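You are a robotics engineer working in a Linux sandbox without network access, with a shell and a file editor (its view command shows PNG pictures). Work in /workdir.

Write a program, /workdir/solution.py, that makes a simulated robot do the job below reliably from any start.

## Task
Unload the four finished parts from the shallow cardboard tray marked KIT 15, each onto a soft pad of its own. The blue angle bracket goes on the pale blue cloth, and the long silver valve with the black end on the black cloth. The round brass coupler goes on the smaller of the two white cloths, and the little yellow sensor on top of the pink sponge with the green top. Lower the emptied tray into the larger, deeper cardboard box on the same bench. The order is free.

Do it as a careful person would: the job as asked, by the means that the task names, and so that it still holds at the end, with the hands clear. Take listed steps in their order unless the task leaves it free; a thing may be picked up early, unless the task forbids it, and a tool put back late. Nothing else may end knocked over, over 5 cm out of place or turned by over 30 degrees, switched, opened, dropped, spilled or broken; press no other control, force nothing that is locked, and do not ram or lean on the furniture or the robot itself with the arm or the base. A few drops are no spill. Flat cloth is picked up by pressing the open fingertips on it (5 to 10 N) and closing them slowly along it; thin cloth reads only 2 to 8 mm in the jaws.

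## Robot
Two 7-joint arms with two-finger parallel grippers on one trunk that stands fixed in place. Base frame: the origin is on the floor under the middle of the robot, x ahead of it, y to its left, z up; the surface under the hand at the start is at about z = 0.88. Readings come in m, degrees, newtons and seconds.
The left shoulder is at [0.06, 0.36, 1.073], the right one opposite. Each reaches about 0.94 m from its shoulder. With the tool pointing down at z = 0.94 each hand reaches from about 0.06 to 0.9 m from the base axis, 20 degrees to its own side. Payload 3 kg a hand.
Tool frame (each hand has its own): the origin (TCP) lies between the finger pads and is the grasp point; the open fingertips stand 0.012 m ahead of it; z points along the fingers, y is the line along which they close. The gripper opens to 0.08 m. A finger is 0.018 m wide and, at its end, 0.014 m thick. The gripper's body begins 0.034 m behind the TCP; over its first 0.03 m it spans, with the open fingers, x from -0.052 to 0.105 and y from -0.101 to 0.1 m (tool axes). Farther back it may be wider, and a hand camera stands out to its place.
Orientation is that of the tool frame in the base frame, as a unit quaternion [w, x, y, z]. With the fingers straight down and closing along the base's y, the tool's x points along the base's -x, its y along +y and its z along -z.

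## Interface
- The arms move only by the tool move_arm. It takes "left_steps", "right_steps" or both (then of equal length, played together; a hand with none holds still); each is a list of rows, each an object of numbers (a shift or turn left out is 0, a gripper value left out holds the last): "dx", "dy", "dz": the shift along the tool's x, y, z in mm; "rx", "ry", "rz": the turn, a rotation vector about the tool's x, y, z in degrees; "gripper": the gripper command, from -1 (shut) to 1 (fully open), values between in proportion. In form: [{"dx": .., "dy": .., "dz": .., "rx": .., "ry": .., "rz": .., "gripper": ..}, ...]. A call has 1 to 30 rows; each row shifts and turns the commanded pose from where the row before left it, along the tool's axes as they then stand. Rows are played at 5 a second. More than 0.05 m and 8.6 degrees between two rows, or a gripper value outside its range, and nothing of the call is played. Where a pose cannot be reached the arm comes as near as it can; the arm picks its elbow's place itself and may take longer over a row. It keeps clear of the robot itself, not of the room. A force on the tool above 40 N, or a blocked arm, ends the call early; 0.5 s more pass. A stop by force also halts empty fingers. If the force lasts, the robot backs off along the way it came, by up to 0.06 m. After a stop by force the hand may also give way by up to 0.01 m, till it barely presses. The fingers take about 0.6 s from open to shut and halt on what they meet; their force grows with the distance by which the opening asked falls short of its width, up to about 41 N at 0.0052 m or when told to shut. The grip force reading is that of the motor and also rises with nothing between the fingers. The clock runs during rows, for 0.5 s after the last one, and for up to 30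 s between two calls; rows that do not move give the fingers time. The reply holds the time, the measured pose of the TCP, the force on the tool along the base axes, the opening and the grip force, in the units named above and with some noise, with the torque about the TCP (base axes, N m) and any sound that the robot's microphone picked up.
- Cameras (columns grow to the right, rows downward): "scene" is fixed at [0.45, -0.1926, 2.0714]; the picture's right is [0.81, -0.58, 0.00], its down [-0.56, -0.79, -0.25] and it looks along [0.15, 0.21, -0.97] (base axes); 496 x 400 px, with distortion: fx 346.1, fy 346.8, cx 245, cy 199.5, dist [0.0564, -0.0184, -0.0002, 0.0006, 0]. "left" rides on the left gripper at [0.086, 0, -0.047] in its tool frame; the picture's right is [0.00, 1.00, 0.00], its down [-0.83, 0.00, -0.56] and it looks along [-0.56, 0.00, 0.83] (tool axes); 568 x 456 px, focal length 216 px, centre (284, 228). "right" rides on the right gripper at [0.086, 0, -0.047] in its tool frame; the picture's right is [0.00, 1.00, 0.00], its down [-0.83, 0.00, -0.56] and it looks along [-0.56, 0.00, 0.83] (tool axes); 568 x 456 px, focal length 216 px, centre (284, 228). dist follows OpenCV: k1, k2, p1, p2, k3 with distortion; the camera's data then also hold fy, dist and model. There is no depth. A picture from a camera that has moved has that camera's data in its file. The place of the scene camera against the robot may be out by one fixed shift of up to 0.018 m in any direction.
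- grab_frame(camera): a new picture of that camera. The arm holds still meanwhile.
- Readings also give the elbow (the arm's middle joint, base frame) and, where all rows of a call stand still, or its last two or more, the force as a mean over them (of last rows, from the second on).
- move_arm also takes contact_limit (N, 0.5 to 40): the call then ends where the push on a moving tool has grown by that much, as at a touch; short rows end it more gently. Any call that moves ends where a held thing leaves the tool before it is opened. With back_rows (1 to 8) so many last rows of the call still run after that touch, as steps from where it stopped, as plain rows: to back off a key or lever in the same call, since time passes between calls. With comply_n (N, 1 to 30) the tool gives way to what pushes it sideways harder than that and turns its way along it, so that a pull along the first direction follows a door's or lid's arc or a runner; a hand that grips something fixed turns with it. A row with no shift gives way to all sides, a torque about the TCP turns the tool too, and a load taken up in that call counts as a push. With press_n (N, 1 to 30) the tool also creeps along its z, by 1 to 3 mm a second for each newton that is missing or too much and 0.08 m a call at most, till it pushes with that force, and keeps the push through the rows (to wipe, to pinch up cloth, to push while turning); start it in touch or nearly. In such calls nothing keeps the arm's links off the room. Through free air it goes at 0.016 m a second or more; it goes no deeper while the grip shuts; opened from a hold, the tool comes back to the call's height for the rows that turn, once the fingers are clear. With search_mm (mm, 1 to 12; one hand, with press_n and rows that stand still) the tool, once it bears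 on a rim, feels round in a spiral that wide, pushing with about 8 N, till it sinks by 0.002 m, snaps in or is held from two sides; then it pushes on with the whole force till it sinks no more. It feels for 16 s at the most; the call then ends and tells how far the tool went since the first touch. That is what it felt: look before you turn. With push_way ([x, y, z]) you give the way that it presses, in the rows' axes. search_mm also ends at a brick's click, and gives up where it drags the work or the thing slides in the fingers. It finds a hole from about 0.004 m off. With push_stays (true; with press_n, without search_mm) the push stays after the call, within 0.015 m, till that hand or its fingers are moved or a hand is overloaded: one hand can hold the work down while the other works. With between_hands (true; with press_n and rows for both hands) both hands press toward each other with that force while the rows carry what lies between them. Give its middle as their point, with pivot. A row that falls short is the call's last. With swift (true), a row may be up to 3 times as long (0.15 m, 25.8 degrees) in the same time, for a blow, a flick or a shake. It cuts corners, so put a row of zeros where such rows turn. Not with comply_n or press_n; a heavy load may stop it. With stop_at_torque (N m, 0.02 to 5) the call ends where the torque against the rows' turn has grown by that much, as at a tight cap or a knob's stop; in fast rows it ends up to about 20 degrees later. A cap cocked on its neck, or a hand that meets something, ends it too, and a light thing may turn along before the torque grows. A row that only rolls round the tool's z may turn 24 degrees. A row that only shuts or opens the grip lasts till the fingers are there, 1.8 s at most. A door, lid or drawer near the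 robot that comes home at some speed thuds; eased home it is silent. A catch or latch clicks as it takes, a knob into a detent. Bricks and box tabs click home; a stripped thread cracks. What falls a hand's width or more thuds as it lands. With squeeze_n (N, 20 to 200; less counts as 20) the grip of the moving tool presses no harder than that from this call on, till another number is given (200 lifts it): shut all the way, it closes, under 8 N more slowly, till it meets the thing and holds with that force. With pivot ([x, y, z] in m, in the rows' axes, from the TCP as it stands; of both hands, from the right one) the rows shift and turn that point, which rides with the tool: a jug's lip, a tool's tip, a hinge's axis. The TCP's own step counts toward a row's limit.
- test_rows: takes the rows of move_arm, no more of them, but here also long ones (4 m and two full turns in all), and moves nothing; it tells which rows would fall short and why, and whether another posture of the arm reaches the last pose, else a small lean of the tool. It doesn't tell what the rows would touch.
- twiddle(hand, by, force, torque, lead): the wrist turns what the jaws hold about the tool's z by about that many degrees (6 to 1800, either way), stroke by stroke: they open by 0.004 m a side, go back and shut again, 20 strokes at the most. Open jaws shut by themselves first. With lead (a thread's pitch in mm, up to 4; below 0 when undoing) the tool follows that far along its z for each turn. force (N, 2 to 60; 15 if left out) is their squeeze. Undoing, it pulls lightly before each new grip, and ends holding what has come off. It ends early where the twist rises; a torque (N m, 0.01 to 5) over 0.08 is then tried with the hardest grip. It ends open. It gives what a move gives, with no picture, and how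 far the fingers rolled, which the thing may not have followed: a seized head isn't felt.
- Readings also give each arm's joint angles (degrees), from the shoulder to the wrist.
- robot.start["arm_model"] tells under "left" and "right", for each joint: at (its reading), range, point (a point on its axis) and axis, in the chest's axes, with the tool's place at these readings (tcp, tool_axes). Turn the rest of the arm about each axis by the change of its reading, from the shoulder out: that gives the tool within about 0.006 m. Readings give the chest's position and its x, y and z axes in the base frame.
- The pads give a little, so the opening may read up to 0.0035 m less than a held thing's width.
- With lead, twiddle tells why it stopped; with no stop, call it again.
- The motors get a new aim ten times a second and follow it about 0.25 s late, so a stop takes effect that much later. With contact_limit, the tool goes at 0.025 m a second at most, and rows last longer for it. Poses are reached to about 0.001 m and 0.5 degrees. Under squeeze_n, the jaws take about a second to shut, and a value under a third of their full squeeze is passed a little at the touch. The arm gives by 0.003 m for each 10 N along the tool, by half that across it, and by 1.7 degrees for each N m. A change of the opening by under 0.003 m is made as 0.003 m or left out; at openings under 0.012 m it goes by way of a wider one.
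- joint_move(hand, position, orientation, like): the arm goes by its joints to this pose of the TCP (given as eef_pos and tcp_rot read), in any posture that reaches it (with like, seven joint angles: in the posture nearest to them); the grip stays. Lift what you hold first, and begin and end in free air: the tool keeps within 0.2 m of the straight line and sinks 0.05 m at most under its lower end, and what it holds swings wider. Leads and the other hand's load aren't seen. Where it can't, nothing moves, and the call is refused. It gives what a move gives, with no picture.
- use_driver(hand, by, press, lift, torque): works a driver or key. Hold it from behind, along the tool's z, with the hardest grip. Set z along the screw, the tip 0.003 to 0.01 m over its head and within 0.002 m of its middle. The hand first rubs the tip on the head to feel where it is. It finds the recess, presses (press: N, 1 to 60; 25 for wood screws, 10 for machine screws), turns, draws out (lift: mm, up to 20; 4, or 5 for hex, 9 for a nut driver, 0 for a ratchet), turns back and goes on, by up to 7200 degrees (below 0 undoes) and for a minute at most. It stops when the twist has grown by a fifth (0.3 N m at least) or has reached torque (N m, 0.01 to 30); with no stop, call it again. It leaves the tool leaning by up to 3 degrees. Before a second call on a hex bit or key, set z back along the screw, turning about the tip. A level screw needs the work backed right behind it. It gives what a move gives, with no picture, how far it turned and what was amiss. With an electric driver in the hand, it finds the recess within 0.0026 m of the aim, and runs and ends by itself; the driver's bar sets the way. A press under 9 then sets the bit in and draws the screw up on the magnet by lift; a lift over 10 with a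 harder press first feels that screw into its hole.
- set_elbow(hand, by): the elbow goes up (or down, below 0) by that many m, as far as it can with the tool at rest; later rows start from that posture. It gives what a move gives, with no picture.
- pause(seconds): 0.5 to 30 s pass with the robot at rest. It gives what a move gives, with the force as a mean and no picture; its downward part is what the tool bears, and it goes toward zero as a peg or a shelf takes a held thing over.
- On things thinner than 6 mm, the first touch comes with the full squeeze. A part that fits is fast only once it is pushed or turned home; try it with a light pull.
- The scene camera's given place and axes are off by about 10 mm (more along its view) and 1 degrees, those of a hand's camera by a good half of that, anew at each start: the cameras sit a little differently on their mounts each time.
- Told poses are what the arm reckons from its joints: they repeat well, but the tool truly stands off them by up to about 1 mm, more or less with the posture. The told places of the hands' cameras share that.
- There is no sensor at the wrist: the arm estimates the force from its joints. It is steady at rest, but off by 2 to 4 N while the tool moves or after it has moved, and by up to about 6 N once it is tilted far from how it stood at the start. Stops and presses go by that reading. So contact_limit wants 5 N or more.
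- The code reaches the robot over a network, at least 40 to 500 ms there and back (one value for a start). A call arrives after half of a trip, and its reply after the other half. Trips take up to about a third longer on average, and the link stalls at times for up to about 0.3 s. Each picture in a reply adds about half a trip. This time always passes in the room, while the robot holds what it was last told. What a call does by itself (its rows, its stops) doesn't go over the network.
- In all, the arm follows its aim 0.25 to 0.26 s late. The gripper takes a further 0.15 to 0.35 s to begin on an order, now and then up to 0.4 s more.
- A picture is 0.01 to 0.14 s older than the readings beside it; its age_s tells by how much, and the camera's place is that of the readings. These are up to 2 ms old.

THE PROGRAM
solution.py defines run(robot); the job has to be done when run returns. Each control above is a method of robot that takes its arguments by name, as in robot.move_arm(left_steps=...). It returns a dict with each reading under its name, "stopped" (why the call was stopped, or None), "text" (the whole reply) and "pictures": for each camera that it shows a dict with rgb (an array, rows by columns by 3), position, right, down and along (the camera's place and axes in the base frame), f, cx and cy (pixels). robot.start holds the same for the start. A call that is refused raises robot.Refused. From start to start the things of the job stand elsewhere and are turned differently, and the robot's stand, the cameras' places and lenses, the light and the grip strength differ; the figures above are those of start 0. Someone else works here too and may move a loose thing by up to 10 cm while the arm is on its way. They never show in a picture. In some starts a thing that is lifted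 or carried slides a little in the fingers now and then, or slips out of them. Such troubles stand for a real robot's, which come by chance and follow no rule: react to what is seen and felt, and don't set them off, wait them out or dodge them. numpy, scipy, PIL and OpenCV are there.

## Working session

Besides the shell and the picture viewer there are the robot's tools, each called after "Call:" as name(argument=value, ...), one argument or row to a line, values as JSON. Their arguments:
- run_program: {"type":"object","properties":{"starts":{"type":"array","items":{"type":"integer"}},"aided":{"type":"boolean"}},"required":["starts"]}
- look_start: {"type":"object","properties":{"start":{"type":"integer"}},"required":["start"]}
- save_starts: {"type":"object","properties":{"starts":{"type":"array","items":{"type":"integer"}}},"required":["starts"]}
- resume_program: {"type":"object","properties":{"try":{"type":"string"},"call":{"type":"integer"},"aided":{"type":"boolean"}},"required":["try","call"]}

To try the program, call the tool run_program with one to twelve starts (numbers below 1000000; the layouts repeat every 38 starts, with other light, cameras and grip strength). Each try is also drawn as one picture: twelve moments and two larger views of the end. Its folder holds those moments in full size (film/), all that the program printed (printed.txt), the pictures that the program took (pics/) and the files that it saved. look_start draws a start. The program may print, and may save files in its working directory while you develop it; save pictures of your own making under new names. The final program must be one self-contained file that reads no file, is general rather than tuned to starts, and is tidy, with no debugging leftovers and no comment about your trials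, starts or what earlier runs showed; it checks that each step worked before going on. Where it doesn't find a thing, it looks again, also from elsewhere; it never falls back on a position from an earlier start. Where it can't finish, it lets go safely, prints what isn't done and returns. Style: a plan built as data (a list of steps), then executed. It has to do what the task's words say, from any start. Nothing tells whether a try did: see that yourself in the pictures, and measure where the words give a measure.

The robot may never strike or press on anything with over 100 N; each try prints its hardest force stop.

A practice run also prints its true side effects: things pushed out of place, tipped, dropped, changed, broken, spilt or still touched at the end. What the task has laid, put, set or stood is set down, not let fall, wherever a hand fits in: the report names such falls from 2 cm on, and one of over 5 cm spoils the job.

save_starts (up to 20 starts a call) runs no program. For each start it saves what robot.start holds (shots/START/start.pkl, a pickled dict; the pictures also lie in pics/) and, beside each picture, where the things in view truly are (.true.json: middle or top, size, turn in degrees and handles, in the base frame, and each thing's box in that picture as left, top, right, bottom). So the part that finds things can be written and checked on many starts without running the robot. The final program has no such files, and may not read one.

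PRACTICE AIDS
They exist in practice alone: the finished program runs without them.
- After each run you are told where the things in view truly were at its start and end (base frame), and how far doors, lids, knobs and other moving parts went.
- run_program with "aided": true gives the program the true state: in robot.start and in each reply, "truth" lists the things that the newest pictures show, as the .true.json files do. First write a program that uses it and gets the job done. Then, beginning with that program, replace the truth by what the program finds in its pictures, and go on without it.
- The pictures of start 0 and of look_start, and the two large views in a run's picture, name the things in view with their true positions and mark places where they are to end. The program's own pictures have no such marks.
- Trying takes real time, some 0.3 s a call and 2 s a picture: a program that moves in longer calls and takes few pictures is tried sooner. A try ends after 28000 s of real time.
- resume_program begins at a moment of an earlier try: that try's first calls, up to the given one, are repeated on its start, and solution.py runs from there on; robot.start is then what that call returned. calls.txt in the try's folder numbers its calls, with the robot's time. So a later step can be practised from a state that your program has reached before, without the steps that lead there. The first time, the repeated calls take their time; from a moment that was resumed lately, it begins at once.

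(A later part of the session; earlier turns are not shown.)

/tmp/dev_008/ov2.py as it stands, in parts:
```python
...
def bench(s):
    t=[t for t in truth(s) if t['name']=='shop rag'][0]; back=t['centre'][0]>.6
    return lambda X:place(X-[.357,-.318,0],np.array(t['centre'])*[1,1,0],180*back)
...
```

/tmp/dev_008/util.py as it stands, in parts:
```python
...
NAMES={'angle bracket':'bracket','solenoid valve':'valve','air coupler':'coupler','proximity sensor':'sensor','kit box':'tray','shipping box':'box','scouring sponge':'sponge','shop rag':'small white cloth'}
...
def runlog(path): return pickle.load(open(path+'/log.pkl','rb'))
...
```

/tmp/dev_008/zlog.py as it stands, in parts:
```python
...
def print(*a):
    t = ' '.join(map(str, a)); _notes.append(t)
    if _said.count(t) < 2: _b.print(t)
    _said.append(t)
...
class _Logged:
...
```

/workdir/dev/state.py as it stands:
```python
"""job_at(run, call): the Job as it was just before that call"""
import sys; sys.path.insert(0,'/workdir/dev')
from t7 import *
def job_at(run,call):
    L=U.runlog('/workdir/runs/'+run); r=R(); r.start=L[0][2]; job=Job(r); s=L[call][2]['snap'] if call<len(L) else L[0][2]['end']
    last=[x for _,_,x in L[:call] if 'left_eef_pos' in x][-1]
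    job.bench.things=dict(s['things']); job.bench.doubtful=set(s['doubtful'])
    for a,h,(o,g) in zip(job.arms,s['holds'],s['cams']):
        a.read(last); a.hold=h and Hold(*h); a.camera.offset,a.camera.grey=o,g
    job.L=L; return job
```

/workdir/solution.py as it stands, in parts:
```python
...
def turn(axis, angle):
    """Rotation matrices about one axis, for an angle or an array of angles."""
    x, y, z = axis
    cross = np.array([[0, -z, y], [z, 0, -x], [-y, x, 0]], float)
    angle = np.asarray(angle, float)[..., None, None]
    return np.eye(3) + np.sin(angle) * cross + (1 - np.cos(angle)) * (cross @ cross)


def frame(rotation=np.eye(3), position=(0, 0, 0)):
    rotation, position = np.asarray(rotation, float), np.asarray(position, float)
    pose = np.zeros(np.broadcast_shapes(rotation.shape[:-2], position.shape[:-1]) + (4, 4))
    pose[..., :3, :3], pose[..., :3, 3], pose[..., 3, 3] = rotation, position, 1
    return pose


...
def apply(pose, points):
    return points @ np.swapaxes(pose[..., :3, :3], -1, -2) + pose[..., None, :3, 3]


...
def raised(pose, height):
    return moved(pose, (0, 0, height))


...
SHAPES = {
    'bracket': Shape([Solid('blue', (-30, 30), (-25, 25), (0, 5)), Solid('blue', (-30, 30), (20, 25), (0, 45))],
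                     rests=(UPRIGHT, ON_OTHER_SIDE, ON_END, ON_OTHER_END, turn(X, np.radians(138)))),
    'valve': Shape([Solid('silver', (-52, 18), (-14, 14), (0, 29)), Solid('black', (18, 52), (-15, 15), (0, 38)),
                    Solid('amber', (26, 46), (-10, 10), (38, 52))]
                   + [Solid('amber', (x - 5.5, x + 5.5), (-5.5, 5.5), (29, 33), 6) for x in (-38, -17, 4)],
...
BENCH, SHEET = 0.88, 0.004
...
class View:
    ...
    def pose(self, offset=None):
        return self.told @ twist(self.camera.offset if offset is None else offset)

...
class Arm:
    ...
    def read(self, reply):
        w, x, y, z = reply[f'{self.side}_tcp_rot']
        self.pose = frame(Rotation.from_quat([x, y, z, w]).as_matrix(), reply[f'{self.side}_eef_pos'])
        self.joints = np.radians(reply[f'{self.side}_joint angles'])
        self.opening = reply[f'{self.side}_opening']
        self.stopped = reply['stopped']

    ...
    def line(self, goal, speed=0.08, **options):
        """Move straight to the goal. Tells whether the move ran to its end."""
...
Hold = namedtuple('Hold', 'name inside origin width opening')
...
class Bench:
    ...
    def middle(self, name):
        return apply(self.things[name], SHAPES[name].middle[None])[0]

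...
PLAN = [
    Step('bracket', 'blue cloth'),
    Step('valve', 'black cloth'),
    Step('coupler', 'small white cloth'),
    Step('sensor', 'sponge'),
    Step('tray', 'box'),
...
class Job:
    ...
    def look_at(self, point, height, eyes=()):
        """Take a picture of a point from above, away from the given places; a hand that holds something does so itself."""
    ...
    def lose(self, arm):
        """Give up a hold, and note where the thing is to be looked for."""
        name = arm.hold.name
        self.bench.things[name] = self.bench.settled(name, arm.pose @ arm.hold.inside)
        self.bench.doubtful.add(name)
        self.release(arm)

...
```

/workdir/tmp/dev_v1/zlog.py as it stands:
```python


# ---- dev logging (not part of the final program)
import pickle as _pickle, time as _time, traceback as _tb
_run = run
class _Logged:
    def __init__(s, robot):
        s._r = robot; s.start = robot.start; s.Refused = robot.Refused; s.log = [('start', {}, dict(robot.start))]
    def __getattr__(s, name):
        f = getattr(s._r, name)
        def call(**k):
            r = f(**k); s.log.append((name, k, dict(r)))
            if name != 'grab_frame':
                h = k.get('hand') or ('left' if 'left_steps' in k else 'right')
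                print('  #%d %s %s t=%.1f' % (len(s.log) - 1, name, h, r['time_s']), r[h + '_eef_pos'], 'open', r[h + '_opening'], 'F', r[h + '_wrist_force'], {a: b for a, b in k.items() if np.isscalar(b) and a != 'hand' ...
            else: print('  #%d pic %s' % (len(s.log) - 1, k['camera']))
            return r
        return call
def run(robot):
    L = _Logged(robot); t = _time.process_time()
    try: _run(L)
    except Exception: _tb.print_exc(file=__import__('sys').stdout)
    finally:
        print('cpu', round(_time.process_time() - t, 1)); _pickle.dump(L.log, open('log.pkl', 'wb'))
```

Call:
run_program(
  starts=[4,6,7,9,10,11,12,13],
  aided=true,
)

```text
start 4: the program ran to its end; ended at 193 s after 106 calls; force stops 0; side effects: none; picture: runs/011_start4/film.png
truly, at the start (base frame, m): angle bracket middle [0.606, -0.209, 0.906], turned 90.0 degrees; test square middle [0.4, -0.16, 0.88], its own corners [[0.293, -0.047, 0.88], [0.287, -0.266, 0.88], [0.507, -0.273, 0.88], [0.513, -0.053, 0.88]], 100% lying open; solenoid valve middle [0.683, -0.094, 0.904], turned 90.0 degrees; test square middle [0.4, 0.11, 0.88], its own corners [[0.3, 0.23, 0.88], [0.28, 0.011, 0.88], [0.5, -0.009, 0.88], [0.519, 0.21, 0.88]], 100% lying open; air coupler middle [0.608, -0.099, 0.903], turned 90.0 degrees; shop rag middle [0.357, -0.418, 0.881], its own corners [[0.442, -0.494, 0.881], [0.433, -0.337, 0.881], [0.276, -0.343, 0.881], [0.285, -0.5, 0.881]], 100% lying open; proximity sensor middle [0.681, -0.204, 0.895], turned 90.0 degrees; scouring sponge middle [0.819, -0.278, 0.896]; kit box middle [0.642, -0.15, 0.902], turned 90.0 degrees; shipping box middle [0.732, 0.322, 0.925], turned 111.0 degrees; test square middle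 [0.4, 0.38, 0.88], its own corners [[0.285, 0.485, 0.88], [0.295, 0.265, 0.88], [0.515, 0.275, 0.88], [0.505, 0.495, 0.88]], 100% lying open; ink mixer speed dial middle [0.496, -0.515, 0.936], turned to -0.0 degrees (shut 0.0, open 60.0); mixer hood middle [0.61, -0.6, 1.083], turned to -0.0 degrees (shut 0.0, open 80.0)
truly, at the end (base frame, m): angle bracket middle [0.403, -0.16, 0.903], turned 103.0 degrees; test square middle [0.4, -0.16, 0.88], its own corners [[0.293, -0.047, 0.88], [0.287, -0.266, 0.88], [0.507, -0.273, 0.88], [0.513, -0.053, 0.88]], 100% lying open; solenoid valve middle [0.398, 0.11, 0.9], turned 115.0 degrees; test square middle [0.4, 0.11, 0.88], its own corners [[0.3, 0.23, 0.88], [0.281, 0.011, 0.88], [0.5, -0.009, 0.88], [0.519, 0.21, 0.88]], 100% lying open; air coupler middle [0.355, -0.419, 0.9], turned -59.0 degrees; shop rag middle [0.357, -0.418, 0.881], its own corners [[0.442, -0.494, 0.881], [0.433, -0.337, 0.881], [0.276, -0.343, 0.881], [0.285, -0.5, 0.881]], 100% lying open; proximity sensor middle [0.819, -0.278, 0.923], turned 46.0 degrees; scouring sponge middle [0.819, -0.278, 0.896]; kit box middle [0.742, 0.326, 0.906], turned 111.0 degrees; shipping box middle [0.732, 0.322, 0.925], turned 111.0 degrees; mixer hood middle [0.61, -0.6, 1.083], turned to -0.0 degrees (shut 0.0, open 80.0); ink mixer speed dial middle [0.496, -0.515, 0.936], turned to -0.0 degrees (shut 0.0, open 60.0); test square middle [0.4, 0.38, 0.88], its own corners [[0.285, 0.485, 0.88], [0.295, 0.265, 0.88], [0.515, 0.275, 0.88], [0.505, 0.495, 0.88]], 100% lying open; ink mixer mix button middle [0.502, -0.685, 0.944], slid to -0.0 (shut 0.0, open 0.004); mixer turntable middle [0.64, -0.6, 0.992], turned to 0.0 degrees (shut 0.0, open 360.0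); ink batch tub middle [0.402, -0.851, 0.936], turned -95.0 degrees
truly, parts that move: ink mixer speed dial turns from 0 (shut) to 60 (open) degrees: -0 at the start, -0 to -0 on the way, -0 at the end; mixer hood turns from 0 (shut) to 80 (open) degrees: -0 at the start, -0 to -0 on the way, -0 at the end; mixer turntable turns from 0 (shut) to 360 (open) degrees: 0 at the start, 0 to 0 on the way, 0 at the end; ink mixer mix button slides from 0 (shut) to 4 (open) mm: -0 at the start, -0 to -0 on the way, -0 at the end
done: bracket to the blue cloth
done: valve to the black cloth
done: coupler to the small white cloth
done: sensor to the sponge
done: tray to the box
cpu 29.6

start 6: the program ran to its end; ended at 220 s after 122 calls; force stops 0; side effects: none; picture: runs/011_start6/film.png
truly, at the start (base frame, m): angle bracket middle [0.713, -0.138, 0.906], turned 90.0 degrees; test square middle [0.45, -0.21, 0.88], its own corners [[0.343, -0.097, 0.88], [0.337, -0.317, 0.88], [0.557, -0.323, 0.88], [0.563, -0.103, 0.88]], 100% lying open; solenoid valve middle [0.791, -0.023, 0.904], turned 90.0 degrees; test square middle [0.45, 0.06, 0.88], its own corners [[0.35, 0.18, 0.88], [0.33, -0.04, 0.88], [0.55, -0.06, 0.88], [0.57, 0.16, 0.88]], 100% lying open; air coupler middle [0.716, -0.028, 0.903], turned 90.0 degrees; shop rag middle [0.407, -0.468, 0.881], its own corners [[0.492, -0.544, 0.881], [0.483, -0.387, 0.881], [0.326, -0.393, 0.881], [0.335, -0.551, 0.881]], 100% lying open; proximity sensor middle [0.788, -0.133, 0.895], turned 90.0 degrees; scouring sponge middle [0.873, -0.429, 0.896]; kit box middle [0.75, -0.079, 0.902], turned 90.0 degrees; shipping box middle [0.808, 0.399, 0.925], turned -180.0 degrees;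 ink mixer speed dial middle [0.546, -0.565, 0.936], turned to -0.0 degrees (shut 0.0, open 60.0); mixer hood middle [0.66, -0.65, 1.083], turned to -0.0 degrees (shut 0.0, open 80.0); test square middle [0.45, 0.33, 0.88], its own corners [[0.335, 0.435, 0.88], [0.345, 0.215, 0.88], [0.565, 0.225, 0.88], [0.555, 0.445, 0.88]], 100% lying open; mixer turntable middle [0.69, -0.65, 0.992], turned to 0.0 degrees (shut 0.0, open 360.0)
truly, at the end (base frame, m): angle bracket middle [0.447, -0.21, 0.903], turned 89.0 degrees; test square middle [0.45, -0.21, 0.88], its own corners [[0.343, -0.097, 0.88], [0.337, -0.317, 0.88], [0.557, -0.323, 0.88], [0.563, -0.103, 0.88]], 100% lying open; solenoid valve middle [0.449, 0.06, 0.9], turned 115.0 degrees; test square middle [0.45, 0.06, 0.88], its own corners [[0.35, 0.18, 0.88], [0.33, -0.04, 0.88], [0.549, -0.06, 0.88], [0.57, 0.159, 0.88]], 100% lying open; air coupler middle [0.407, -0.47, 0.9], turned 122.0 degrees; shop rag middle [0.407, -0.468, 0.881], its own corners [[0.492, -0.544, 0.881], [0.483, -0.387, 0.881], [0.326, -0.393, 0.881], [0.335, -0.551, 0.881]], 100% lying open; proximity sensor middle [0.874, -0.43, 0.923], turned -55.0 degrees; scouring sponge middle [0.873, -0.429, 0.896]; kit box middle [0.809, 0.409, 0.906], turned -180.0 degrees; shipping box middle [0.808, 0.399, 0.925], turned -180.0 degrees; ink mixer speed dial middle [0.546, -0.565, 0.936], turned to -0.0 degrees (shut 0.0, open 60.0); mixer hood middle [0.66, -0.65, 1.083], turned to -0.0 degrees (shut 0.0, open 80.0); test square middle [0.45, 0.33, 0.88], its own corners [[0.335, 0.435, 0.88], [0.345, 0.215, 0.88], [0.565, 0.225, 0.88], [0.555, 0.445, 0.88]], 100% lying open; ink mixer mix button middle [0.552, -0.735, 0.944], slid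 to -0.0 (shut 0.0, open 0.004); mixer turntable middle [0.69, -0.65, 0.992], turned to 0.0 degrees (shut 0.0, open 360.0)
truly, parts that move: ink mixer speed dial turns from 0 (shut) to 60 (open) degrees: -0 at the start, -0 to -0 on the way, -0 at the end; mixer hood turns from 0 (shut) to 80 (open) degrees: -0 at the start, -0 to -0 on the way, -0 at the end; mixer turntable turns from 0 (shut) to 360 (open) degrees: 0 at the start, 0 to 0 on the way, 0 at the end; ink mixer mix button slides from 0 (shut) to 4 (open) mm: -0 at the start, -0 to -0 on the way, -0 at the end
the bracket lies differently now
done: bracket to the blue cloth
done: valve to the black cloth
done: coupler to the small white cloth
done: sensor to the sponge
done: tray to the box
cpu 32.2

start 7: the program ran to its end; ended at 226 s after 112 calls; force stops 0; side effects: none; picture: runs/011_start7/film.png
truly, at the start (base frame, m): angle bracket middle [0.587, 0.172, 0.906], turned -90.0 degrees; test square middle [0.85, 0.16, 0.88], its own corners [[0.957, 0.046, 0.88], [0.963, 0.266, 0.88], [0.743, 0.273, 0.88], [0.737, 0.053, 0.88]], 100% lying open; solenoid valve middle [0.509, 0.057, 0.904], turned -90.0 degrees; test square middle [0.85, -0.11, 0.88], its own corners [[0.949, -0.23, 0.88], [0.97, -0.011, 0.88], [0.75, 0.009, 0.88], [0.73, -0.21, 0.88]], 100% lying open; air coupler middle [0.584, 0.062, 0.903], turned -90.0 degrees; shop rag middle [0.893, 0.418, 0.881], its own corners [[0.808, 0.494, 0.881], [0.817, 0.337, 0.881], [0.974, 0.343, 0.881], [0.965, 0.5, 0.881]], 100% lying open; proximity sensor middle [0.512, 0.167, 0.895], turned -90.0 degrees; kit box middle [0.55, 0.113, 0.902], turned -90.0 degrees; shipping box middle [0.529, -0.174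, 0.925], turned 6.0 degrees; mixer hood middle [0.64, 0.6, 1.083], turned to -0.0 degrees (shut 0.0, open 80.0); mixer turntable middle [0.61, 0.6, 0.992], turned to 0.0 degrees (shut 0.0, open 360.0); ink mixer speed dial middle [0.754, 0.515, 0.936], turned to -0.0 degrees (shut 0.0, open 60.0)
truly, at the end (base frame, m): angle bracket middle [0.854, 0.159, 0.903], turned 104.0 degrees; test square middle [0.85, 0.16, 0.88], its own corners [[0.957, 0.046, 0.88], [0.964, 0.266, 0.88], [0.744, 0.273, 0.88], [0.737, 0.054, 0.88]], 100% lying open; solenoid valve middle [0.85, -0.109, 0.9], turned 10.0 degrees; test square middle [0.85, -0.11, 0.88], its own corners [[0.949, -0.23, 0.88], [0.97, -0.011, 0.88], [0.751, 0.009, 0.88], [0.73, -0.21, 0.88]], 100% lying open; air coupler middle [0.895, 0.419, 0.9], turned -100.0 degrees; shop rag middle [0.893, 0.418, 0.881], its own corners [[0.808, 0.494, 0.881], [0.817, 0.337, 0.881], [0.974, 0.343, 0.881], [0.965, 0.5, 0.881]], 100% lying open; kit box middle [0.532, -0.183, 0.906], turned -174.0 degrees; shipping box middle [0.529, -0.174, 0.925], turned 6.0 degrees; mixer hood middle [0.64, 0.6, 1.083], turned to -0.0 degrees (shut 0.0, open 80.0); mixer turntable middle [0.61, 0.6, 0.992], turned to 0.0 degrees (shut 0.0, open 360.0)
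truly, parts that move: mixer hood turns from 0 (shut) to 80 (open) degrees: -0 at the start, -0 to -0 on the way, -0 at the end; mixer turntable turns from 0 (shut) to 360 (open) degrees: 0 at the start, 0 to 0 on the way, 0 at the end; ink mixer speed dial turns from 0 (shut) to 60 (open) degrees: -0 at the start, -0 to -0 on the way, -0 at the end
done: bracket to the blue cloth
done: valve to the black cloth
done: coupler to the small white cloth
done: sensor to the sponge
done: tray to the box
cpu 39.3

start 9: the program ran to its end; ended at 215 s after 122 calls; force stops 0; side effects: none; picture: runs/011_start9/film.png
truly, at the start (base frame, m): angle bracket middle [0.663, -0.003, 0.906], turned 90.0 degrees; test square middle [0.4, -0.06, 0.88], its own corners [[0.293, 0.053, 0.88], [0.287, -0.166, 0.88], [0.507, -0.173, 0.88], [0.513, 0.047, 0.88]], 100% lying open; solenoid valve middle [0.741, 0.112, 0.904], turned 90.0 degrees; test square middle [0.4, 0.21, 0.88], its own corners [[0.3, 0.33, 0.88], [0.28, 0.111, 0.88], [0.499, 0.091, 0.88], [0.519, 0.31, 0.88]], 100% lying open; air coupler middle [0.666, 0.107, 0.903], turned 90.0 degrees; shop rag middle [0.357, -0.318, 0.881], its own corners [[0.442, -0.394, 0.881], [0.433, -0.237, 0.881], [0.276, -0.243, 0.881], [0.285, -0.4, 0.881]], 100% lying open; proximity sensor middle [0.738, 0.002, 0.895], turned 90.0 degrees; scouring sponge middle [0.7, -0.31, 0.896]; kit box middle [0.7, 0.056, 0.902], turned 90.0 degrees; shipping box middle [0.797, 0.38, 0.925], turned -81.0 degrees; mixer hood middle [0.61, -0.5, 1.083], turned to -0.0 degrees (shut 0.0, open 80.0); ink mixer speed dial middle [0.496, -0.415, 0.936], turned to -0.0 degrees (shut 0.0, open 60.0); test square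 middle [0.4, 0.48, 0.88], its own corners [[0.285, 0.585, 0.88], [0.295, 0.365, 0.88], [0.515, 0.375, 0.88], [0.505, 0.595, 0.88]], 100% lying open; mixer turntable middle [0.64, -0.5, 0.992], turned to 0.0 degrees (shut 0.0, open 360.0)
truly, at the end (base frame, m): angle bracket middle [0.4, -0.063, 0.903], turned 73.0 degrees; test square middle [0.4, -0.06, 0.88], its own corners [[0.293, 0.053, 0.88], [0.287, -0.166, 0.88], [0.507, -0.173, 0.88], [0.513, 0.047, 0.88]], 100% lying open; solenoid valve middle [0.4, 0.211, 0.9], turned 100.0 degrees; test square middle [0.4, 0.21, 0.88], its own corners [[0.3, 0.33, 0.88], [0.28, 0.111, 0.88], [0.499, 0.091, 0.88], [0.519, 0.31, 0.88]], 100% lying open; air coupler middle [0.355, -0.317, 0.9], turned 27.0 degrees; shop rag middle [0.357, -0.318, 0.881], its own corners [[0.442, -0.394, 0.881], [0.433, -0.237, 0.881], [0.276, -0.243, 0.881], [0.285, -0.4, 0.881]], 100% lying open; proximity sensor middle [0.702, -0.31, 0.923], turned -100.0 degrees; scouring sponge middle [0.7, -0.31, 0.896]; kit box middle [0.806, 0.384, 0.906], turned 100.0 degrees; shipping box middle [0.797, 0.38, 0.925], turned -81.0 degrees; mixer hood middle [0.61, -0.5, 1.083], turned to -0.0 degrees (shut 0.0, open 80.0); ink mixer mix button middle [0.502, -0.585, 0.944], slid to -0.0 (shut 0.0, open 0.004); ink mixer speed dial middle [0.496, -0.415, 0.936], turned to -0.0 degrees (shut 0.0, open 60.0); test square middle [0.4, 0.48, 0.88], its own corners [[0.285, 0.585, 0.88], [0.295, 0.365, 0.88], [0.515, 0.375, 0.88], [0.505, 0.595, 0.88]], 100% lying open; mixer turntable middle [0.64, -0.5, 0.992], turned to 0.0 degrees (shut 0.0, open 360.0); ink batch tub middle [0.402, -0.751, 0.936], turned -95.0 degrees
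truly, parts that move: mixer hood turns from 0 (shut) to 80 (open) degrees: -0 at the start, -0 to -0 on the way, -0 at the end; ink mixer speed dial turns from 0 (shut) to 60 (open) degrees: -0 at the start, -0 to -0 on the way, -0 at the end; mixer turntable turns from 0 (shut) to 360 (open) degrees: 0 at the start, 0 to 0 on the way, 0 at the end; ink mixer mix button slides from 0 (shut) to 4 (open) mm: -0 at the start, -0 to -0 on the way, -0 at the end
done: bracket to the blue cloth
done: valve to the black cloth
done: coupler to the small white cloth
done: sensor to the sponge
done: tray to the box
cpu 37.0

start 10: the program ran to its end; ended at 330 s after 159 calls; force stops 0; side effects: none; picture: runs/011_start10/film.png
truly, at the start (base frame, m): angle bracket middle [0.734, -0.109, 0.906], turned 90.0 degrees; test square middle [0.4, -0.06, 0.88], its own corners [[0.293, 0.053, 0.88], [0.287, -0.167, 0.88], [0.507, -0.173, 0.88], [0.513, 0.047, 0.88]], 100% lying open; solenoid valve middle [0.812, 0.006, 0.904], turned 90.0 degrees; test square middle [0.4, 0.21, 0.88], its own corners [[0.3, 0.33, 0.88], [0.28, 0.11, 0.88], [0.5, 0.09, 0.88], [0.52, 0.31, 0.88]], 100% lying open; air coupler middle [0.737, 0.001, 0.903], turned 90.0 degrees; shop rag middle [0.357, -0.318, 0.881], its own corners [[0.442, -0.394, 0.881], [0.433, -0.237, 0.881], [0.276, -0.243, 0.881], [0.285, -0.401, 0.881]], 100% lying open; proximity sensor middle [0.809, -0.104, 0.895], turned 90.0 degrees; scouring sponge middle [0.899, -0.26, 0.896]; kit box middle [0.771, -0.05, 0.902], turned 90.0 degrees; shipping box middle [0.704, 0.415, 0.925], turned 109.0 degrees; mixer hood middle [0.61, -0.5, 1.083], turned to -0.0 degrees (shut 0.0, open 80.0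); mixer turntable middle [0.64, -0.5, 0.992], turned to 0.0 degrees (shut 0.0, open 360.0); ink mixer speed dial middle [0.496, -0.415, 0.936], turned to -0.0 degrees (shut 0.0, open 60.0); ink tub middle [0.845, -0.182, 1.636], turned -90.0 degrees
truly, at the end (base frame, m): angle bracket middle [0.403, -0.06, 0.903], turned 103.0 degrees; test square middle [0.4, -0.06, 0.88], its own corners [[0.293, 0.053, 0.88], [0.287, -0.167, 0.88], [0.507, -0.173, 0.88], [0.513, 0.047, 0.88]], 100% lying open; solenoid valve middle [0.4, 0.21, 0.9], turned 115.0 degrees; test square middle [0.4, 0.21, 0.88], its own corners [[0.3, 0.33, 0.88], [0.28, 0.11, 0.88], [0.5, 0.09, 0.88], [0.52, 0.31, 0.88]], 100% lying open; air coupler middle [0.355, -0.318, 0.9], turned -41.0 degrees; shop rag middle [0.357, -0.318, 0.881], its own corners [[0.442, -0.394, 0.881], [0.433, -0.237, 0.881], [0.276, -0.243, 0.881], [0.285, -0.401, 0.881]], 100% lying open; proximity sensor middle [0.9, -0.264, 0.923], turned -34.0 degrees; scouring sponge middle [0.899, -0.26, 0.896]; kit box middle [0.714, 0.421, 0.906], turned 109.0 degrees; shipping box middle [0.704, 0.415, 0.925], turned 109.0 degrees; mixer hood middle [0.61, -0.5, 1.083], turned to -0.0 degrees (shut 0.0, open 80.0); ink mixer mix button middle [0.502, -0.585, 0.944], slid to -0.0 (shut 0.0, open 0.004); ink mixer speed dial middle [0.496, -0.415, 0.936], turned to -0.0 degrees (shut 0.0, open 60.0); test square middle [0.4, 0.48, 0.88], its own corners [[0.285, 0.585, 0.88], [0.295, 0.365, 0.88], [0.515, 0.375, 0.88], [0.505, 0.595, 0.88]], 100% lying open; mixer turntable middle [0.64, -0.5, 0.992], turned to 0.0 degrees (shut 0.0, open 360.0); ink batch tub middle [0.402, -0.751, 0.936], turned -95.0 degrees
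truly, parts that move: mixer hood turns from 0 (shut) to 80 (open) degrees: -0 at the start, -0 to -0 on the way, -0 at the end; mixer turntable turns from 0 (shut) to 360 (open) degrees: 0 at the start, 0 to 0 on the way, 0 at the end; ink mixer speed dial turns from 0 (shut) to 60 (open) degrees: -0 at the start, -0 to -0 on the way, -0 at the end; ink mixer mix button slides from 0 (shut) to 4 (open) mm: -0 at the start, -0 to -0 on the way, -0 at the end
the valve lies differently now
the valve slipped out of the fingers
the valve slipped out of the fingers
done: bracket to the blue cloth
done: valve to the black cloth
done: coupler to the small white cloth
done: sensor to the sponge
done: tray to the box
cpu 43.5

start 11: the program ran to its end; ended at 223 s after 120 calls; force stops 0; side effects: none; picture: runs/011_start11/film.png
truly, at the start (base frame, m): angle bracket middle [0.763, -0.029, 0.906], turned 90.0 degrees; test square middle [0.5, -0.16, 0.88], its own corners [[0.393, -0.047, 0.88], [0.387, -0.266, 0.88], [0.607, -0.273, 0.88], [0.613, -0.053, 0.88]], 100% lying open; solenoid valve middle [0.841, 0.086, 0.904], turned 90.0 degrees; test square middle [0.5, 0.11, 0.88], its own corners [[0.4, 0.23, 0.88], [0.38, 0.011, 0.88], [0.6, -0.009, 0.88], [0.619, 0.21, 0.88]], 100% lying open; air coupler middle [0.766, 0.081, 0.903], turned 90.0 degrees; shop rag middle [0.457, -0.418, 0.881], its own corners [[0.542, -0.494, 0.881], [0.533, -0.337, 0.881], [0.376, -0.343, 0.881], [0.385, -0.5, 0.881]], 100% lying open; proximity sensor middle [0.838, -0.024, 0.895], turned 90.0 degrees; scouring sponge middle [0.857, -0.187, 0.896]; kit box middle [0.8, 0.03, 0.902], turned 90.0 degrees; shipping box middle [0.795, 0.395, 0.925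], turned -94.0 degrees; ink mixer speed dial middle [0.596, -0.514, 0.936], turned to -0.0 degrees (shut 0.0, open 60.0); mixer hood middle [0.71, -0.6, 1.083], turned to -0.0 degrees (shut 0.0, open 80.0)
truly, at the end (base frame, m): angle bracket middle [0.499, -0.159, 0.903], turned 88.0 degrees; test square middle [0.5, -0.16, 0.88], its own corners [[0.393, -0.047, 0.88], [0.387, -0.266, 0.88], [0.607, -0.273, 0.88], [0.613, -0.053, 0.88]], 100% lying open; solenoid valve middle [0.5, 0.111, 0.9], turned 85.0 degrees; test square middle [0.5, 0.11, 0.88], its own corners [[0.4, 0.23, 0.88], [0.38, 0.011, 0.88], [0.6, -0.009, 0.88], [0.619, 0.21, 0.88]], 100% lying open; air coupler middle [0.455, -0.418, 0.9], turned 46.0 degrees; shop rag middle [0.457, -0.418, 0.881], its own corners [[0.542, -0.494, 0.881], [0.533, -0.337, 0.881], [0.376, -0.343, 0.881], [0.385, -0.5, 0.881]], 100% lying open; proximity sensor middle [0.857, -0.185, 0.923], turned -40.0 degrees; scouring sponge middle [0.857, -0.187, 0.896]; kit box middle [0.806, 0.395, 0.906], turned 86.0 degrees; shipping box middle [0.795, 0.395, 0.925], turned -94.0 degrees; ink mixer speed dial middle [0.596, -0.514, 0.936], turned to -0.0 degrees (shut 0.0, open 60.0); test square middle [0.5, 0.38, 0.88], its own corners [[0.385, 0.485, 0.88], [0.395, 0.265, 0.88], [0.615, 0.275, 0.88], [0.605, 0.495, 0.88]], 100% lying open; mixer hood middle [0.71, -0.6, 1.083], turned to -0.0 degrees (shut 0.0, open 80.0); ink mixer mix button middle [0.602, -0.685, 0.944], slid to -0.0 (shut 0.0, open 0.004); mixer turntable middle [0.74, -0.6, 0.992], turned to 0.0 degrees (shut 0.0, open 360.0)
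truly, parts that move: ink mixer speed dial turns from 0 (shut) to 60 (open) degrees: -0 at the start, -0 to -0 on the way, -0 at the end; mixer hood turns from 0 (shut) to 80 (open) degrees: -0 at the start, -0 to -0 on the way, -0 at the end; mixer turntable turns from 0 (shut) to 360 (open) degrees: 0 at the start, 0 to 0 on the way, 0 at the end; ink mixer mix button slides from 0 (shut) to 4 (open) mm: -0 at the start, -0 to -0 on the way, -0 at the end
done: bracket to the blue cloth
done: valve to the black cloth
done: coupler to the small white cloth
done: sensor to the sponge
done: tray to the box
cpu 30.8

start 12: the program ran to its end; ended at 275 s after 125 calls; force stops 0; side effects: none; picture: runs/011_start12/film.png
truly, at the start (base frame, m): angle bracket middle [0.637, 0.099, 0.906], turned -90.0 degrees; test square middle [0.9, 0.21, 0.88], its own corners [[1.007, 0.096, 0.88], [1.013, 0.316, 0.88], [0.793, 0.323, 0.88], [0.787, 0.103, 0.88]], 100% lying open; solenoid valve middle [0.559, -0.016, 0.904], turned -90.0 degrees; test square middle [0.9, -0.06, 0.88], its own corners [[0.999, -0.18, 0.88], [1.02, 0.039, 0.88], [0.8, 0.059, 0.88], [0.78, -0.16, 0.88]], 100% lying open; air coupler middle [0.634, -0.011, 0.903], turned -90.0 degrees; shop rag middle [0.943, 0.468, 0.881], its own corners [[0.858, 0.544, 0.881], [0.867, 0.387, 0.881], [1.024, 0.393, 0.881], [1.015, 0.55, 0.881]], 100% lying open; proximity sensor middle [0.562, 0.094, 0.895], turned -90.0 degrees; scouring sponge middle [0.41, 0.377, 0.896]; kit box middle [0.6, 0.04, 0.902], turned -90.0 degrees; shipping box middle [0.482, -0.367, 0.925], turned -88.0 degrees; ink tub middle [0.455, -0.21, 1.636], turned 107.0 degrees; ink tub middle [0.455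, -0.082, 1.636], turned 115.0 degrees; mixer hood middle [0.69, 0.65, 1.083], turned to -0.0 degrees (shut 0.0, open 80.0)
truly, at the end (base frame, m): angle bracket middle [0.899, 0.211, 0.903], turned 73.0 degrees; test square middle [0.9, 0.21, 0.88], its own corners [[1.007, 0.096, 0.88], [1.013, 0.316, 0.88], [0.793, 0.323, 0.88], [0.787, 0.103, 0.88]], 100% lying open; solenoid valve middle [0.884, -0.075, 0.9], turned 10.0 degrees; test square middle [0.9, -0.06, 0.88], its own corners [[0.999, -0.18, 0.88], [1.02, 0.039, 0.88], [0.8, 0.059, 0.88], [0.78, -0.16, 0.88]], 100% lying open; air coupler middle [0.93, 0.455, 0.901], turned 17.0 degrees; shop rag middle [0.943, 0.468, 0.881], its own corners [[0.858, 0.544, 0.881], [0.867, 0.387, 0.881], [1.024, 0.393, 0.881], [1.015, 0.55, 0.881]], 100% lying open; proximity sensor middle [0.409, 0.374, 0.923], turned -128.0 degrees; scouring sponge middle [0.41, 0.377, 0.896]; kit box middle [0.482, -0.378, 0.906], turned 92.0 degrees; shipping box middle [0.482, -0.367, 0.925], turned -88.0 degrees; mixer hood middle [0.69, 0.65, 1.083], turned to -0.0 degrees (shut 0.0, open 80.0); mixer turntable middle [0.66, 0.65, 0.992], turned to 0.0 degrees (shut 0.0, open 360.0)
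truly, parts that move: mixer hood turns from 0 (shut) to 80 (open) degrees: -0 at the start, -0 to -0 on the way, -0 at the end; mixer turntable turns from 0 (shut) to 360 (open) degrees: 0 at the start, 0 to 0 on the way, 0 at the end; ink mixer speed dial turns from 0 (shut) to 60 (open) degrees: -0 at the start, -0 to -0 on the way, -0 at the end
done: bracket to the blue cloth
done: valve to the black cloth
done: coupler to the small white cloth
done: sensor to the sponge
done: tray to the box
cpu 47.7

start 13: the program ran to its end; ended at 242 s after 128 calls; force stops 0; side effects: none; picture: runs/011_start13/film.png
truly, at the start (base frame, m): angle bracket middle [0.587, 0.098, 0.906], turned -90.0 degrees; test square middle [0.85, 0.16, 0.88], its own corners [[0.957, 0.046, 0.88], [0.963, 0.266, 0.88], [0.743, 0.273, 0.88], [0.737, 0.053, 0.88]], 100% lying open; solenoid valve middle [0.509, -0.017, 0.904], turned -90.0 degrees; test square middle [0.85, -0.11, 0.88], its own corners [[0.949, -0.23, 0.88], [0.97, -0.011, 0.88], [0.75, 0.009, 0.88], [0.73, -0.21, 0.88]], 100% lying open; air coupler middle [0.584, -0.012, 0.903], turned -90.0 degrees; shop rag middle [0.893, 0.418, 0.881], its own corners [[0.808, 0.494, 0.881], [0.817, 0.337, 0.881], [0.974, 0.343, 0.881], [0.965, 0.5, 0.881]], 100% lying open; proximity sensor middle [0.512, 0.093, 0.895], turned -90.0 degrees; scouring sponge middle [0.591, 0.317, 0.896]; kit box middle [0.55, 0.039, 0.902], turned -90.0 degrees; shipping box middle [0.481, -0.274, 0.925], turned 93.0 degrees; mixer hood middle [0.64, 0.6, 1.083], turned to -0.0 degrees (shut 0.0, open 80.0); ink tub middle [0.405, 0.282, 1.636], turned 90.0 degrees; mixer turntable middle [0.61, 0.6, 0.992],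 turned to 0.0 degrees (shut 0.0, open 360.0); ink tub middle [0.405, 0.136, 1.636], turned 100.0 degrees; ink mixer speed dial middle [0.754, 0.515, 0.936], turned to -0.0 degrees (shut 0.0, open 60.0)
truly, at the end (base frame, m): angle bracket middle [0.829, 0.159, 0.903], turned 57.0 degrees; test square middle [0.85, 0.16, 0.88], its own corners [[0.957, 0.046, 0.88], [0.963, 0.266, 0.88], [0.744, 0.273, 0.88], [0.737, 0.053, 0.88]], 100% lying open; solenoid valve middle [0.851, -0.108, 0.9], turned 9.0 degrees; test square middle [0.85, -0.11, 0.88], its own corners [[0.949, -0.23, 0.88], [0.97, -0.011, 0.88], [0.75, 0.009, 0.88], [0.73, -0.21, 0.88]], 100% lying open; air coupler middle [0.895, 0.418, 0.9], turned -84.0 degrees; shop rag middle [0.893, 0.418, 0.881], its own corners [[0.808, 0.494, 0.881], [0.817, 0.337, 0.881], [0.974, 0.343, 0.881], [0.965, 0.5, 0.881]], 100% lying open; proximity sensor middle [0.594, 0.319, 0.923], turned -104.0 degrees; scouring sponge middle [0.591, 0.317, 0.896]; kit box middle [0.49, -0.276, 0.906], turned -88.0 degrees; shipping box middle [0.481, -0.274, 0.925], turned 93.0 degrees; mixer hood middle [0.64, 0.6, 1.083], turned to -0.0 degrees (shut 0.0, open 80.0); mixer turntable middle [0.61, 0.6, 0.992], turned to 0.0 degrees (shut 0.0, open 360.0)
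truly, parts that move: mixer hood turns from 0 (shut) to 80 (open) degrees: -0 at the start, -0 to -0 on the way, -0 at the end; mixer turntable turns from 0 (shut) to 360 (open) degrees: 0 at the start, 0 to 0 on the way, 0 at the end; ink mixer speed dial turns from 0 (shut) to 60 (open) degrees: -0 at the start, -0 to -0 on the way, -0 at the end
the valve lies differently now
done: bracket to the blue cloth
done: valve to the black cloth
done: coupler to the small white cloth
done: sensor to the sponge
done: tray to the box
cpu 49.1
```

```bash
cd /workdir; cat > dev/end.py <<'E'
"""python dev/end.py RUN...: last true place of each thing against its goal (aided runs)"""
import sys; sys.path.insert(0,'/workdir/dev')
import util as U, numpy as np
for run in sys.argv[1:]:
    L=U.runlog('/workdir/runs/'+run); T={}
    for _,_,r in L:
        for t in r.get('truth',[]):
            if t['name'] in U.NAMES: T[U.NAMES[t['name']]]=np.array(t['centre'])
    print(run,{k:v.round(3).tolist() for k,v in T.items() if k in('sensor','sponge')})
E
python dev/end.py 011_start7; python dev/tr.py 011_start10 18 100
```

```text
011_start7 {'sensor': [0.336, 0.247, 0.923], 'sponge': [0.339, 0.242, 0.896]}
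18 j r 45 0.380 -0.065 0.980 o5.1 try_landing 
19 pic r "
      -> bracket(0.377,-0.065 tilted)e25
20 m r 46 0.380 -0.065 0.968 o5.1 try_landing/lower 
21 m r 49 0.380 -0.066 0.933 o5.1 " 
22 m r 51 0.381 -0.065 0.919 o5.1 " the force on the tool cha
23 p r 53 0.381 -0.065 0.919 o5.1 try_landing/lower/check_hold 
24 m r 54 0.381 -0.065 0.919 o19.1 release/set_fingers 
25 m r 56 0.380 -0.065 0.979 o19.1 release 
26 pic r 
27 j r 58 0.347 -0.283 1.046 o19.1 take_hold/park 
28 j r 60 0.360 -0.501 1.210 o19.1 " 
29 j l 65 0.811 0.003 0.973 o80.0 take_hold 
30 m l 66 0.811 0.003 0.973 o44.1 take_hold/set_fingers 
31 pic l take_hold
      !! the valve lies differently now
32 j l 74 0.359 0.500 1.210 o44.1 ease/pull/take_hold/park 
33 j r 77 0.682 -0.049 1.039 o19.1 ease/pull/take_hold 
34 m r 78 0.682 -0.050 1.039 o19.1 ease/pull/take_hold/set_fingers 
35 pic r ease/pull/take_hold
36 m r 81 0.682 -0.050 0.969 o19.1 " 
37 m r 84 0.682 -0.050 0.919 o19.1 " 
38 m r 85 0.682 -0.050 0.920 o3.5 ease/pull/take_hold/set_fingers 
39 m r 92 0.539 -0.004 0.920 o3.5 ease/pull 
40 m r 94 0.538 -0.004 0.920 o17.5 ease/pull/release/set_fingers 
41 m r 96 0.538 -0.004 1.039 o17.5 ease/pull/release 
42 j r 98 0.626 0.042 1.174 o17.5 ease/find/look_at 
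43 m r 100 0.626 0.042 1.174 o80.0 ease/find/look_at/set_fingers 
44 pic r ease/find/look_at
      -> doubt=
45 j r 103 0.668 0.050 0.973 o80.0 take_hold 
46 m r 104 0.668 0.050 0.973 o44.1 take_hold/set_fingers 
47 pic r take_hold
48 m r 106 0.667 0.050 0.964 o44.1 " 
49 m r 109 0.668 0.050 0.912 o44.1 " 
50 m r 110 0.668 0.050 0.912 o29.6 take_hold/set_fingers 
51 m r 112 0.668 0.050 0.974 o0.0  the held thing left the t
52 p r 113 0.668 0.050 0.974 o0.0 check_hold 
53 m r 115 0.668 0.050 0.974 o44.1 check_hold/lose/release/set_fingers 
54 m r 116 0.668 0.050 1.034 o44.1 check_hold/lose/release 
      !! the valve slipped out of the fingers
55 j r 118 0.639 0.100 1.101 o44.1 find/look_at 
56 m r 120 0.639 0.100 1.101 o80.0 find/look_at/set_fingers 
57 pic r find/look_at
      -> doubt=
58 j r 125 0.669 0.049 0.974 o80.0 take_hold 
59 m r 127 0.669 0.049 0.973 o44.1 take_hold/set_fingers 
60 pic r take_hold
61 m r 128 0.668 0.049 0.963 o44.1 " 
62 m r 131 0.668 0.050 0.912 o44.1 " 
63 m r 133 0.668 0.050 0.913 o29.6 take_hold/set_fingers 
64 m r 134 0.668 0.050 0.974 o20.3  
65 m r 136 0.668 0.050 0.973 o44.1 check_hold/lose/release/set_fingers 
66 m r 137 0.669 0.050 1.033 o44.1 check_hold/lose/release 
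      !! the valve slipped out of the fingers
67 j r 140 0.624 0.026 1.101 o44.1 find/look_at 
68 m r 141 0.624 0.026 1.101 o80.0 find/look_at/set_fingers 
69 pic r find/look_at
      -> doubt=
70 j r 146 0.667 0.048 0.972 o80.0 take_hold 
71 m r 148 0.667 0.048 0.973 o44.1 take_hold/set_fingers 
72 pic r take_hold
73 m r 150 0.667 0.049 0.962 o44.1 " 
74 m r 152 0.666 0.049 0.914 o44.1 " 
75 m r 154 0.666 0.049 0.914 o29.6 take_hold/set_fingers 
76 m r 156 0.666 0.048 0.973 o29.6  
77 j r 158 0.400 0.209 0.971 o29.6 try_landing 
78 pic r "
      -> valve(0.399,0.211)e0
79 m r 160 0.400 0.209 0.959 o29.6 try_landing/lower 
80 m r 163 0.399 0.207 0.925 o29.6 " 
81 m r 165 0.400 0.208 0.910 o29.6 " the force on the tool cha
82 p r 167 0.400 0.208 0.910 o29.6 try_landing/lower/check_hold 
83 m r 168 0.400 0.208 0.910 o43.7 release/set_fingers 
84 m r 170 0.399 0.208 0.970 o43.7 release 
85 pic r 
86 j r 178 0.592 0.048 0.969 o43.7 take_hold 
87 m r 179 0.592 0.048 0.969 o46.8 take_hold/set_fingers 
88 pic r take_hold
89 m r 181 0.592 0.047 0.958 o46.8 " 
90 m r 183 0.592 0.047 0.908 o46.8 " 
91 m r 185 0.592 0.047 0.908 o25.0 take_hold/set_fingers 
92 m r 187 0.592 0.047 0.968 o25.0  
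93 j r 190 0.385 -0.266 0.966 o23.8 try_landing 
94 j r 192 0.354 -0.318 0.966 o23.8 " 
95 pic r "
      -> coupler(0.355,-0.318)e1
96 pic r "
97 m r 194 0.354 -0.318 0.951 o23.8 try_landing/lower 
98 m r 196 0.353 -0.318 0.917 o23.8 " 
99 m r 198 0.354 -0.318 0.906 o23.8 " the force on the tool cha
100 p r 200 0.354 -0.318 0.906 o23.8 try_landing/lower/check_hold 
```

```bash
cd /workdir && cat > dev/slips.py <<'E'
import sys,glob,os; sys.path.insert(0,'/workdir/dev')
import util as U, numpy as np
for run in sorted(glob.glob('/workdir/runs/0*')):
    if not os.path.exists(run+'/log.pkl') or os.path.basename(run)<(sys.argv[1] if len(sys.argv)>1 else '007'): continue
    L=U.runlog(run); op={}
    for i,(n,k,r) in enumerate(L):
        if 'left_opening' not in r: continue
        for h in('left','right'):
            o=r[h+'_opening']; rows=k.get(h+'_steps') or []
            if h in op and op[h]-o>.003 and not any('gripper' in x for x in rows): print(os.path.basename(run),i,n,h,'%.1f->%.1f'%(op[h]*1000,o*1000),np.round(r[h+'_eef_pos'],3),(r['stopped'] or '')[-60:])
            op[h]=o
E
python dev/slips.py
```

```text
007_start0 34 joint_move left 29.7->0.0 [0.442 0.191 0.992] ng left the tool; the commanded pose is now the measured one
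007_start0 182 joint_move right 25.8->0.0 [ 0.843 -0.105  0.964] ng left the tool; the commanded pose is now the measured one
008_start8 91 joint_move right 3.9->0.0 [ 0.621 -0.018  1.085] ng left the tool; the commanded pose is now the measured one
010_start5 73 joint_move right 26.1->0.0 [ 0.827 -0.228  0.98 ] ng left the tool; the commanded pose is now the measured one
011_start10 51 move_arm right 29.6->0.0 [0.668 0.05  0.974] ng left the tool; the commanded pose is now the measured one
011_start10 64 move_arm right 29.6->20.3 [0.668 0.05  0.974] 
```

```bash
cd /workdir && cat > dev/resume.py <<'E'
"""python dev/resume.py RUN CALL [prologue-file]: solution.py that goes on from the state after that call (for resume_program)"""
import sys,glob,pickle,base64; sys.path.insert(0,'/workdir/dev')
import util as U
run,call=sys.argv[1],int(sys.argv[2]); L=U.runlog('/workdir/runs/'+run); s=L[call+1][2]['snap']
last=[x for _,_,x in L[:call+1] if 'left_eef_pos' in x][-1]
base={k:v for k,v in {**L[0][2],**{k:v for k,v in last.items() if k.startswith(('left_','right_'))}}.items() if k not in('pictures','truth','end','snap')}
blob=base64.b64encode(pickle.dumps((base,s))).decode()
src=''.join(open(f).read() for f in sorted(glob.glob('/workdir/dev/p[0-9].py')))+open('/workdir/dev/zlog.py').read()
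pro=open(sys.argv[3]).read() if len(sys.argv)>3 else ''
src+=f'''
import base64
_base,_s=_pickle.loads(base64.b64decode({blob!r}))
_li=_Logged.__init__
def _li2(s,robot):
    _li(s,robot); s.start={{**_base,**robot.start,'arm_model':_base['arm_model']}}; s.start.setdefault('stopped',None); s.log=[('start',{{}},dict(s.start))]
_Logged.__init__=_li2
def _survey(job):
    job.bench.things=dict(_s['things']); job.bench.doubtful=set(_s['doubtful'])
    for a,h,(o,g) in zip(job.arms,_s['holds'],_s['cams']):
        a.hold=h and Hold(*h); a.camera.offset,a.camera.grey=o,g
    arm=next((a for a in job.arms if a.hold),job.arms[0]); things=job.bench.things
'''+''.join('    '+l+'\n' for l in pro.splitlines())+'Job.survey=_survey\n'
open('/workdir/solution.py','w').write(src)
E
cat > tmp/drop.txt <<'E'
import time
box=things['box']; mid=apply(arm.pose@arm.hold.inside,np.zeros((1,3)))[0]
goal=box[:3,3]+box[:3,:3]@np.array([DX,DY,0])
arm.line(raised(arm.pose,UP)); arm.line(frame(turn(Z,np.radians(YAW))@arm.pose[:3,:3],(*(goal[:2]+(turn(Z,np.radians(YAW))@(arm.pose[:3,3]-mid))[:2]),arm.pose[2,3])),speed=0.15)
job.fallen.add('tray'); job.lose(arm)
c=job.bench.middle('tray')*(1,1,0)+(BENCH+.05)*Z; eyes=[]
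for _ in range(3):
    v=job.look_at(c,0.17+SHAPES['tray'].radius*.8,eyes); eyes.append(v.pose()[:3,3])
raise SystemExit
E
cat > dev/drop.sh <<'E'
#!/bin/sh
# dev/drop.sh RUN CALL DX DY YAW UP [go]
cd /workdir; sed "s/DX/$3/; s/DY/$4/; s/YAW/$5/g; s/UP/$6/" tmp/drop.txt > tmp/pro.txt
if [ -n "$7" ]; then head -n 5 tmp/pro.txt > tmp/pro2.txt; else sed 's/raise SystemExit/PLAN.clear()/' tmp/pro.txt > tmp/pro2.txt; fi
python dev/resume.py $1 $2 tmp/pro2.txt
E
chmod +x dev/drop.sh; python - <<'E'
import sys; sys.path.insert(0,'/workdir/dev')
from state import *
j=job_at('010_start0',98); print(j.bench.things['box'], j.arms[0].pose@j.arms[0].hold.inside)
E
dev/drop.sh 010_start0 97 -0.16 0.0 0 0.02; tail -n 22 solution.py | cut -c1-200
```

```text
[[-0.485 -0.874  0.     0.771]
 [ 0.874 -0.485  0.     0.452]
 [ 0.     0.     1.     0.88 ]
 [ 0.     0.     0.     1.   ]] [[-0.    -1.     0.004  0.701]
 [ 1.    -0.    -0.001  0.022]
 [ 0.001  0.004  1.     0.999]
 [ 0.     0.     0.     1.   ]]

import base64
_base,_s=_pickle.loads(base64.b64decode('gASVERgAAAAAAAB9lCiMB3N0b3BwZWSUTowEdGV4dJRYsQIAAHRpbWVfczogMC4wCmxlZnRfZWVmX3BvczogWzAuNTAzNSwgMC4zNTIsIDEuMjUwMl0KbGVmdF90Y3Bfcm90OiBbMC4wLCAwLjAsIDEuMCwgMC4
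_li=_Logged.__init__
def _li2(s,robot):
    _li(s,robot); s.start={**_base,**robot.start,'arm_model':_base['arm_model']}; s.start.setdefault('stopped',None); s.log=[('start',{},dict(s.start))]
_Logged.__init__=_li2
def _survey(job):
    job.bench.things=dict(_s['things']); job.bench.doubtful=set(_s['doubtful'])
    for a,h,(o,g) in zip(job.arms,_s['holds'],_s['cams']):
        a.hold=h and Hold(*h); a.camera.offset,a.camera.grey=o,g
    arm=next((a for a in job.arms if a.hold),job.arms[0]); things=job.bench.things
    import time
    box=things['box']; mid=apply(arm.pose@arm.hold.inside,np.zeros((1,3)))[0]
    goal=box[:3,3]+box[:3,:3]@np.array([-0.16,0.0,0])
    arm.line(raised(arm.pose,0.02)); arm.line(frame(turn(Z,np.radians(0))@arm.pose[:3,:3],(*(goal[:2]+(turn(Z,np.radians(0))@(arm.pose[:3,3]-mid))[:2]),arm.pose[2,3])),speed=0.15)
    job.fallen.add('tray'); job.lose(arm)
    c=job.bench.middle('tray')*(1,1,0)+(BENCH+.05)*Z; eyes=[]
    for _ in range(3):
        v=job.look_at(c,0.17+SHAPES['tray'].radius*.8,eyes); eyes.append(v.pose()[:3,3])
    PLAN.clear()
Job.survey=_survey
```

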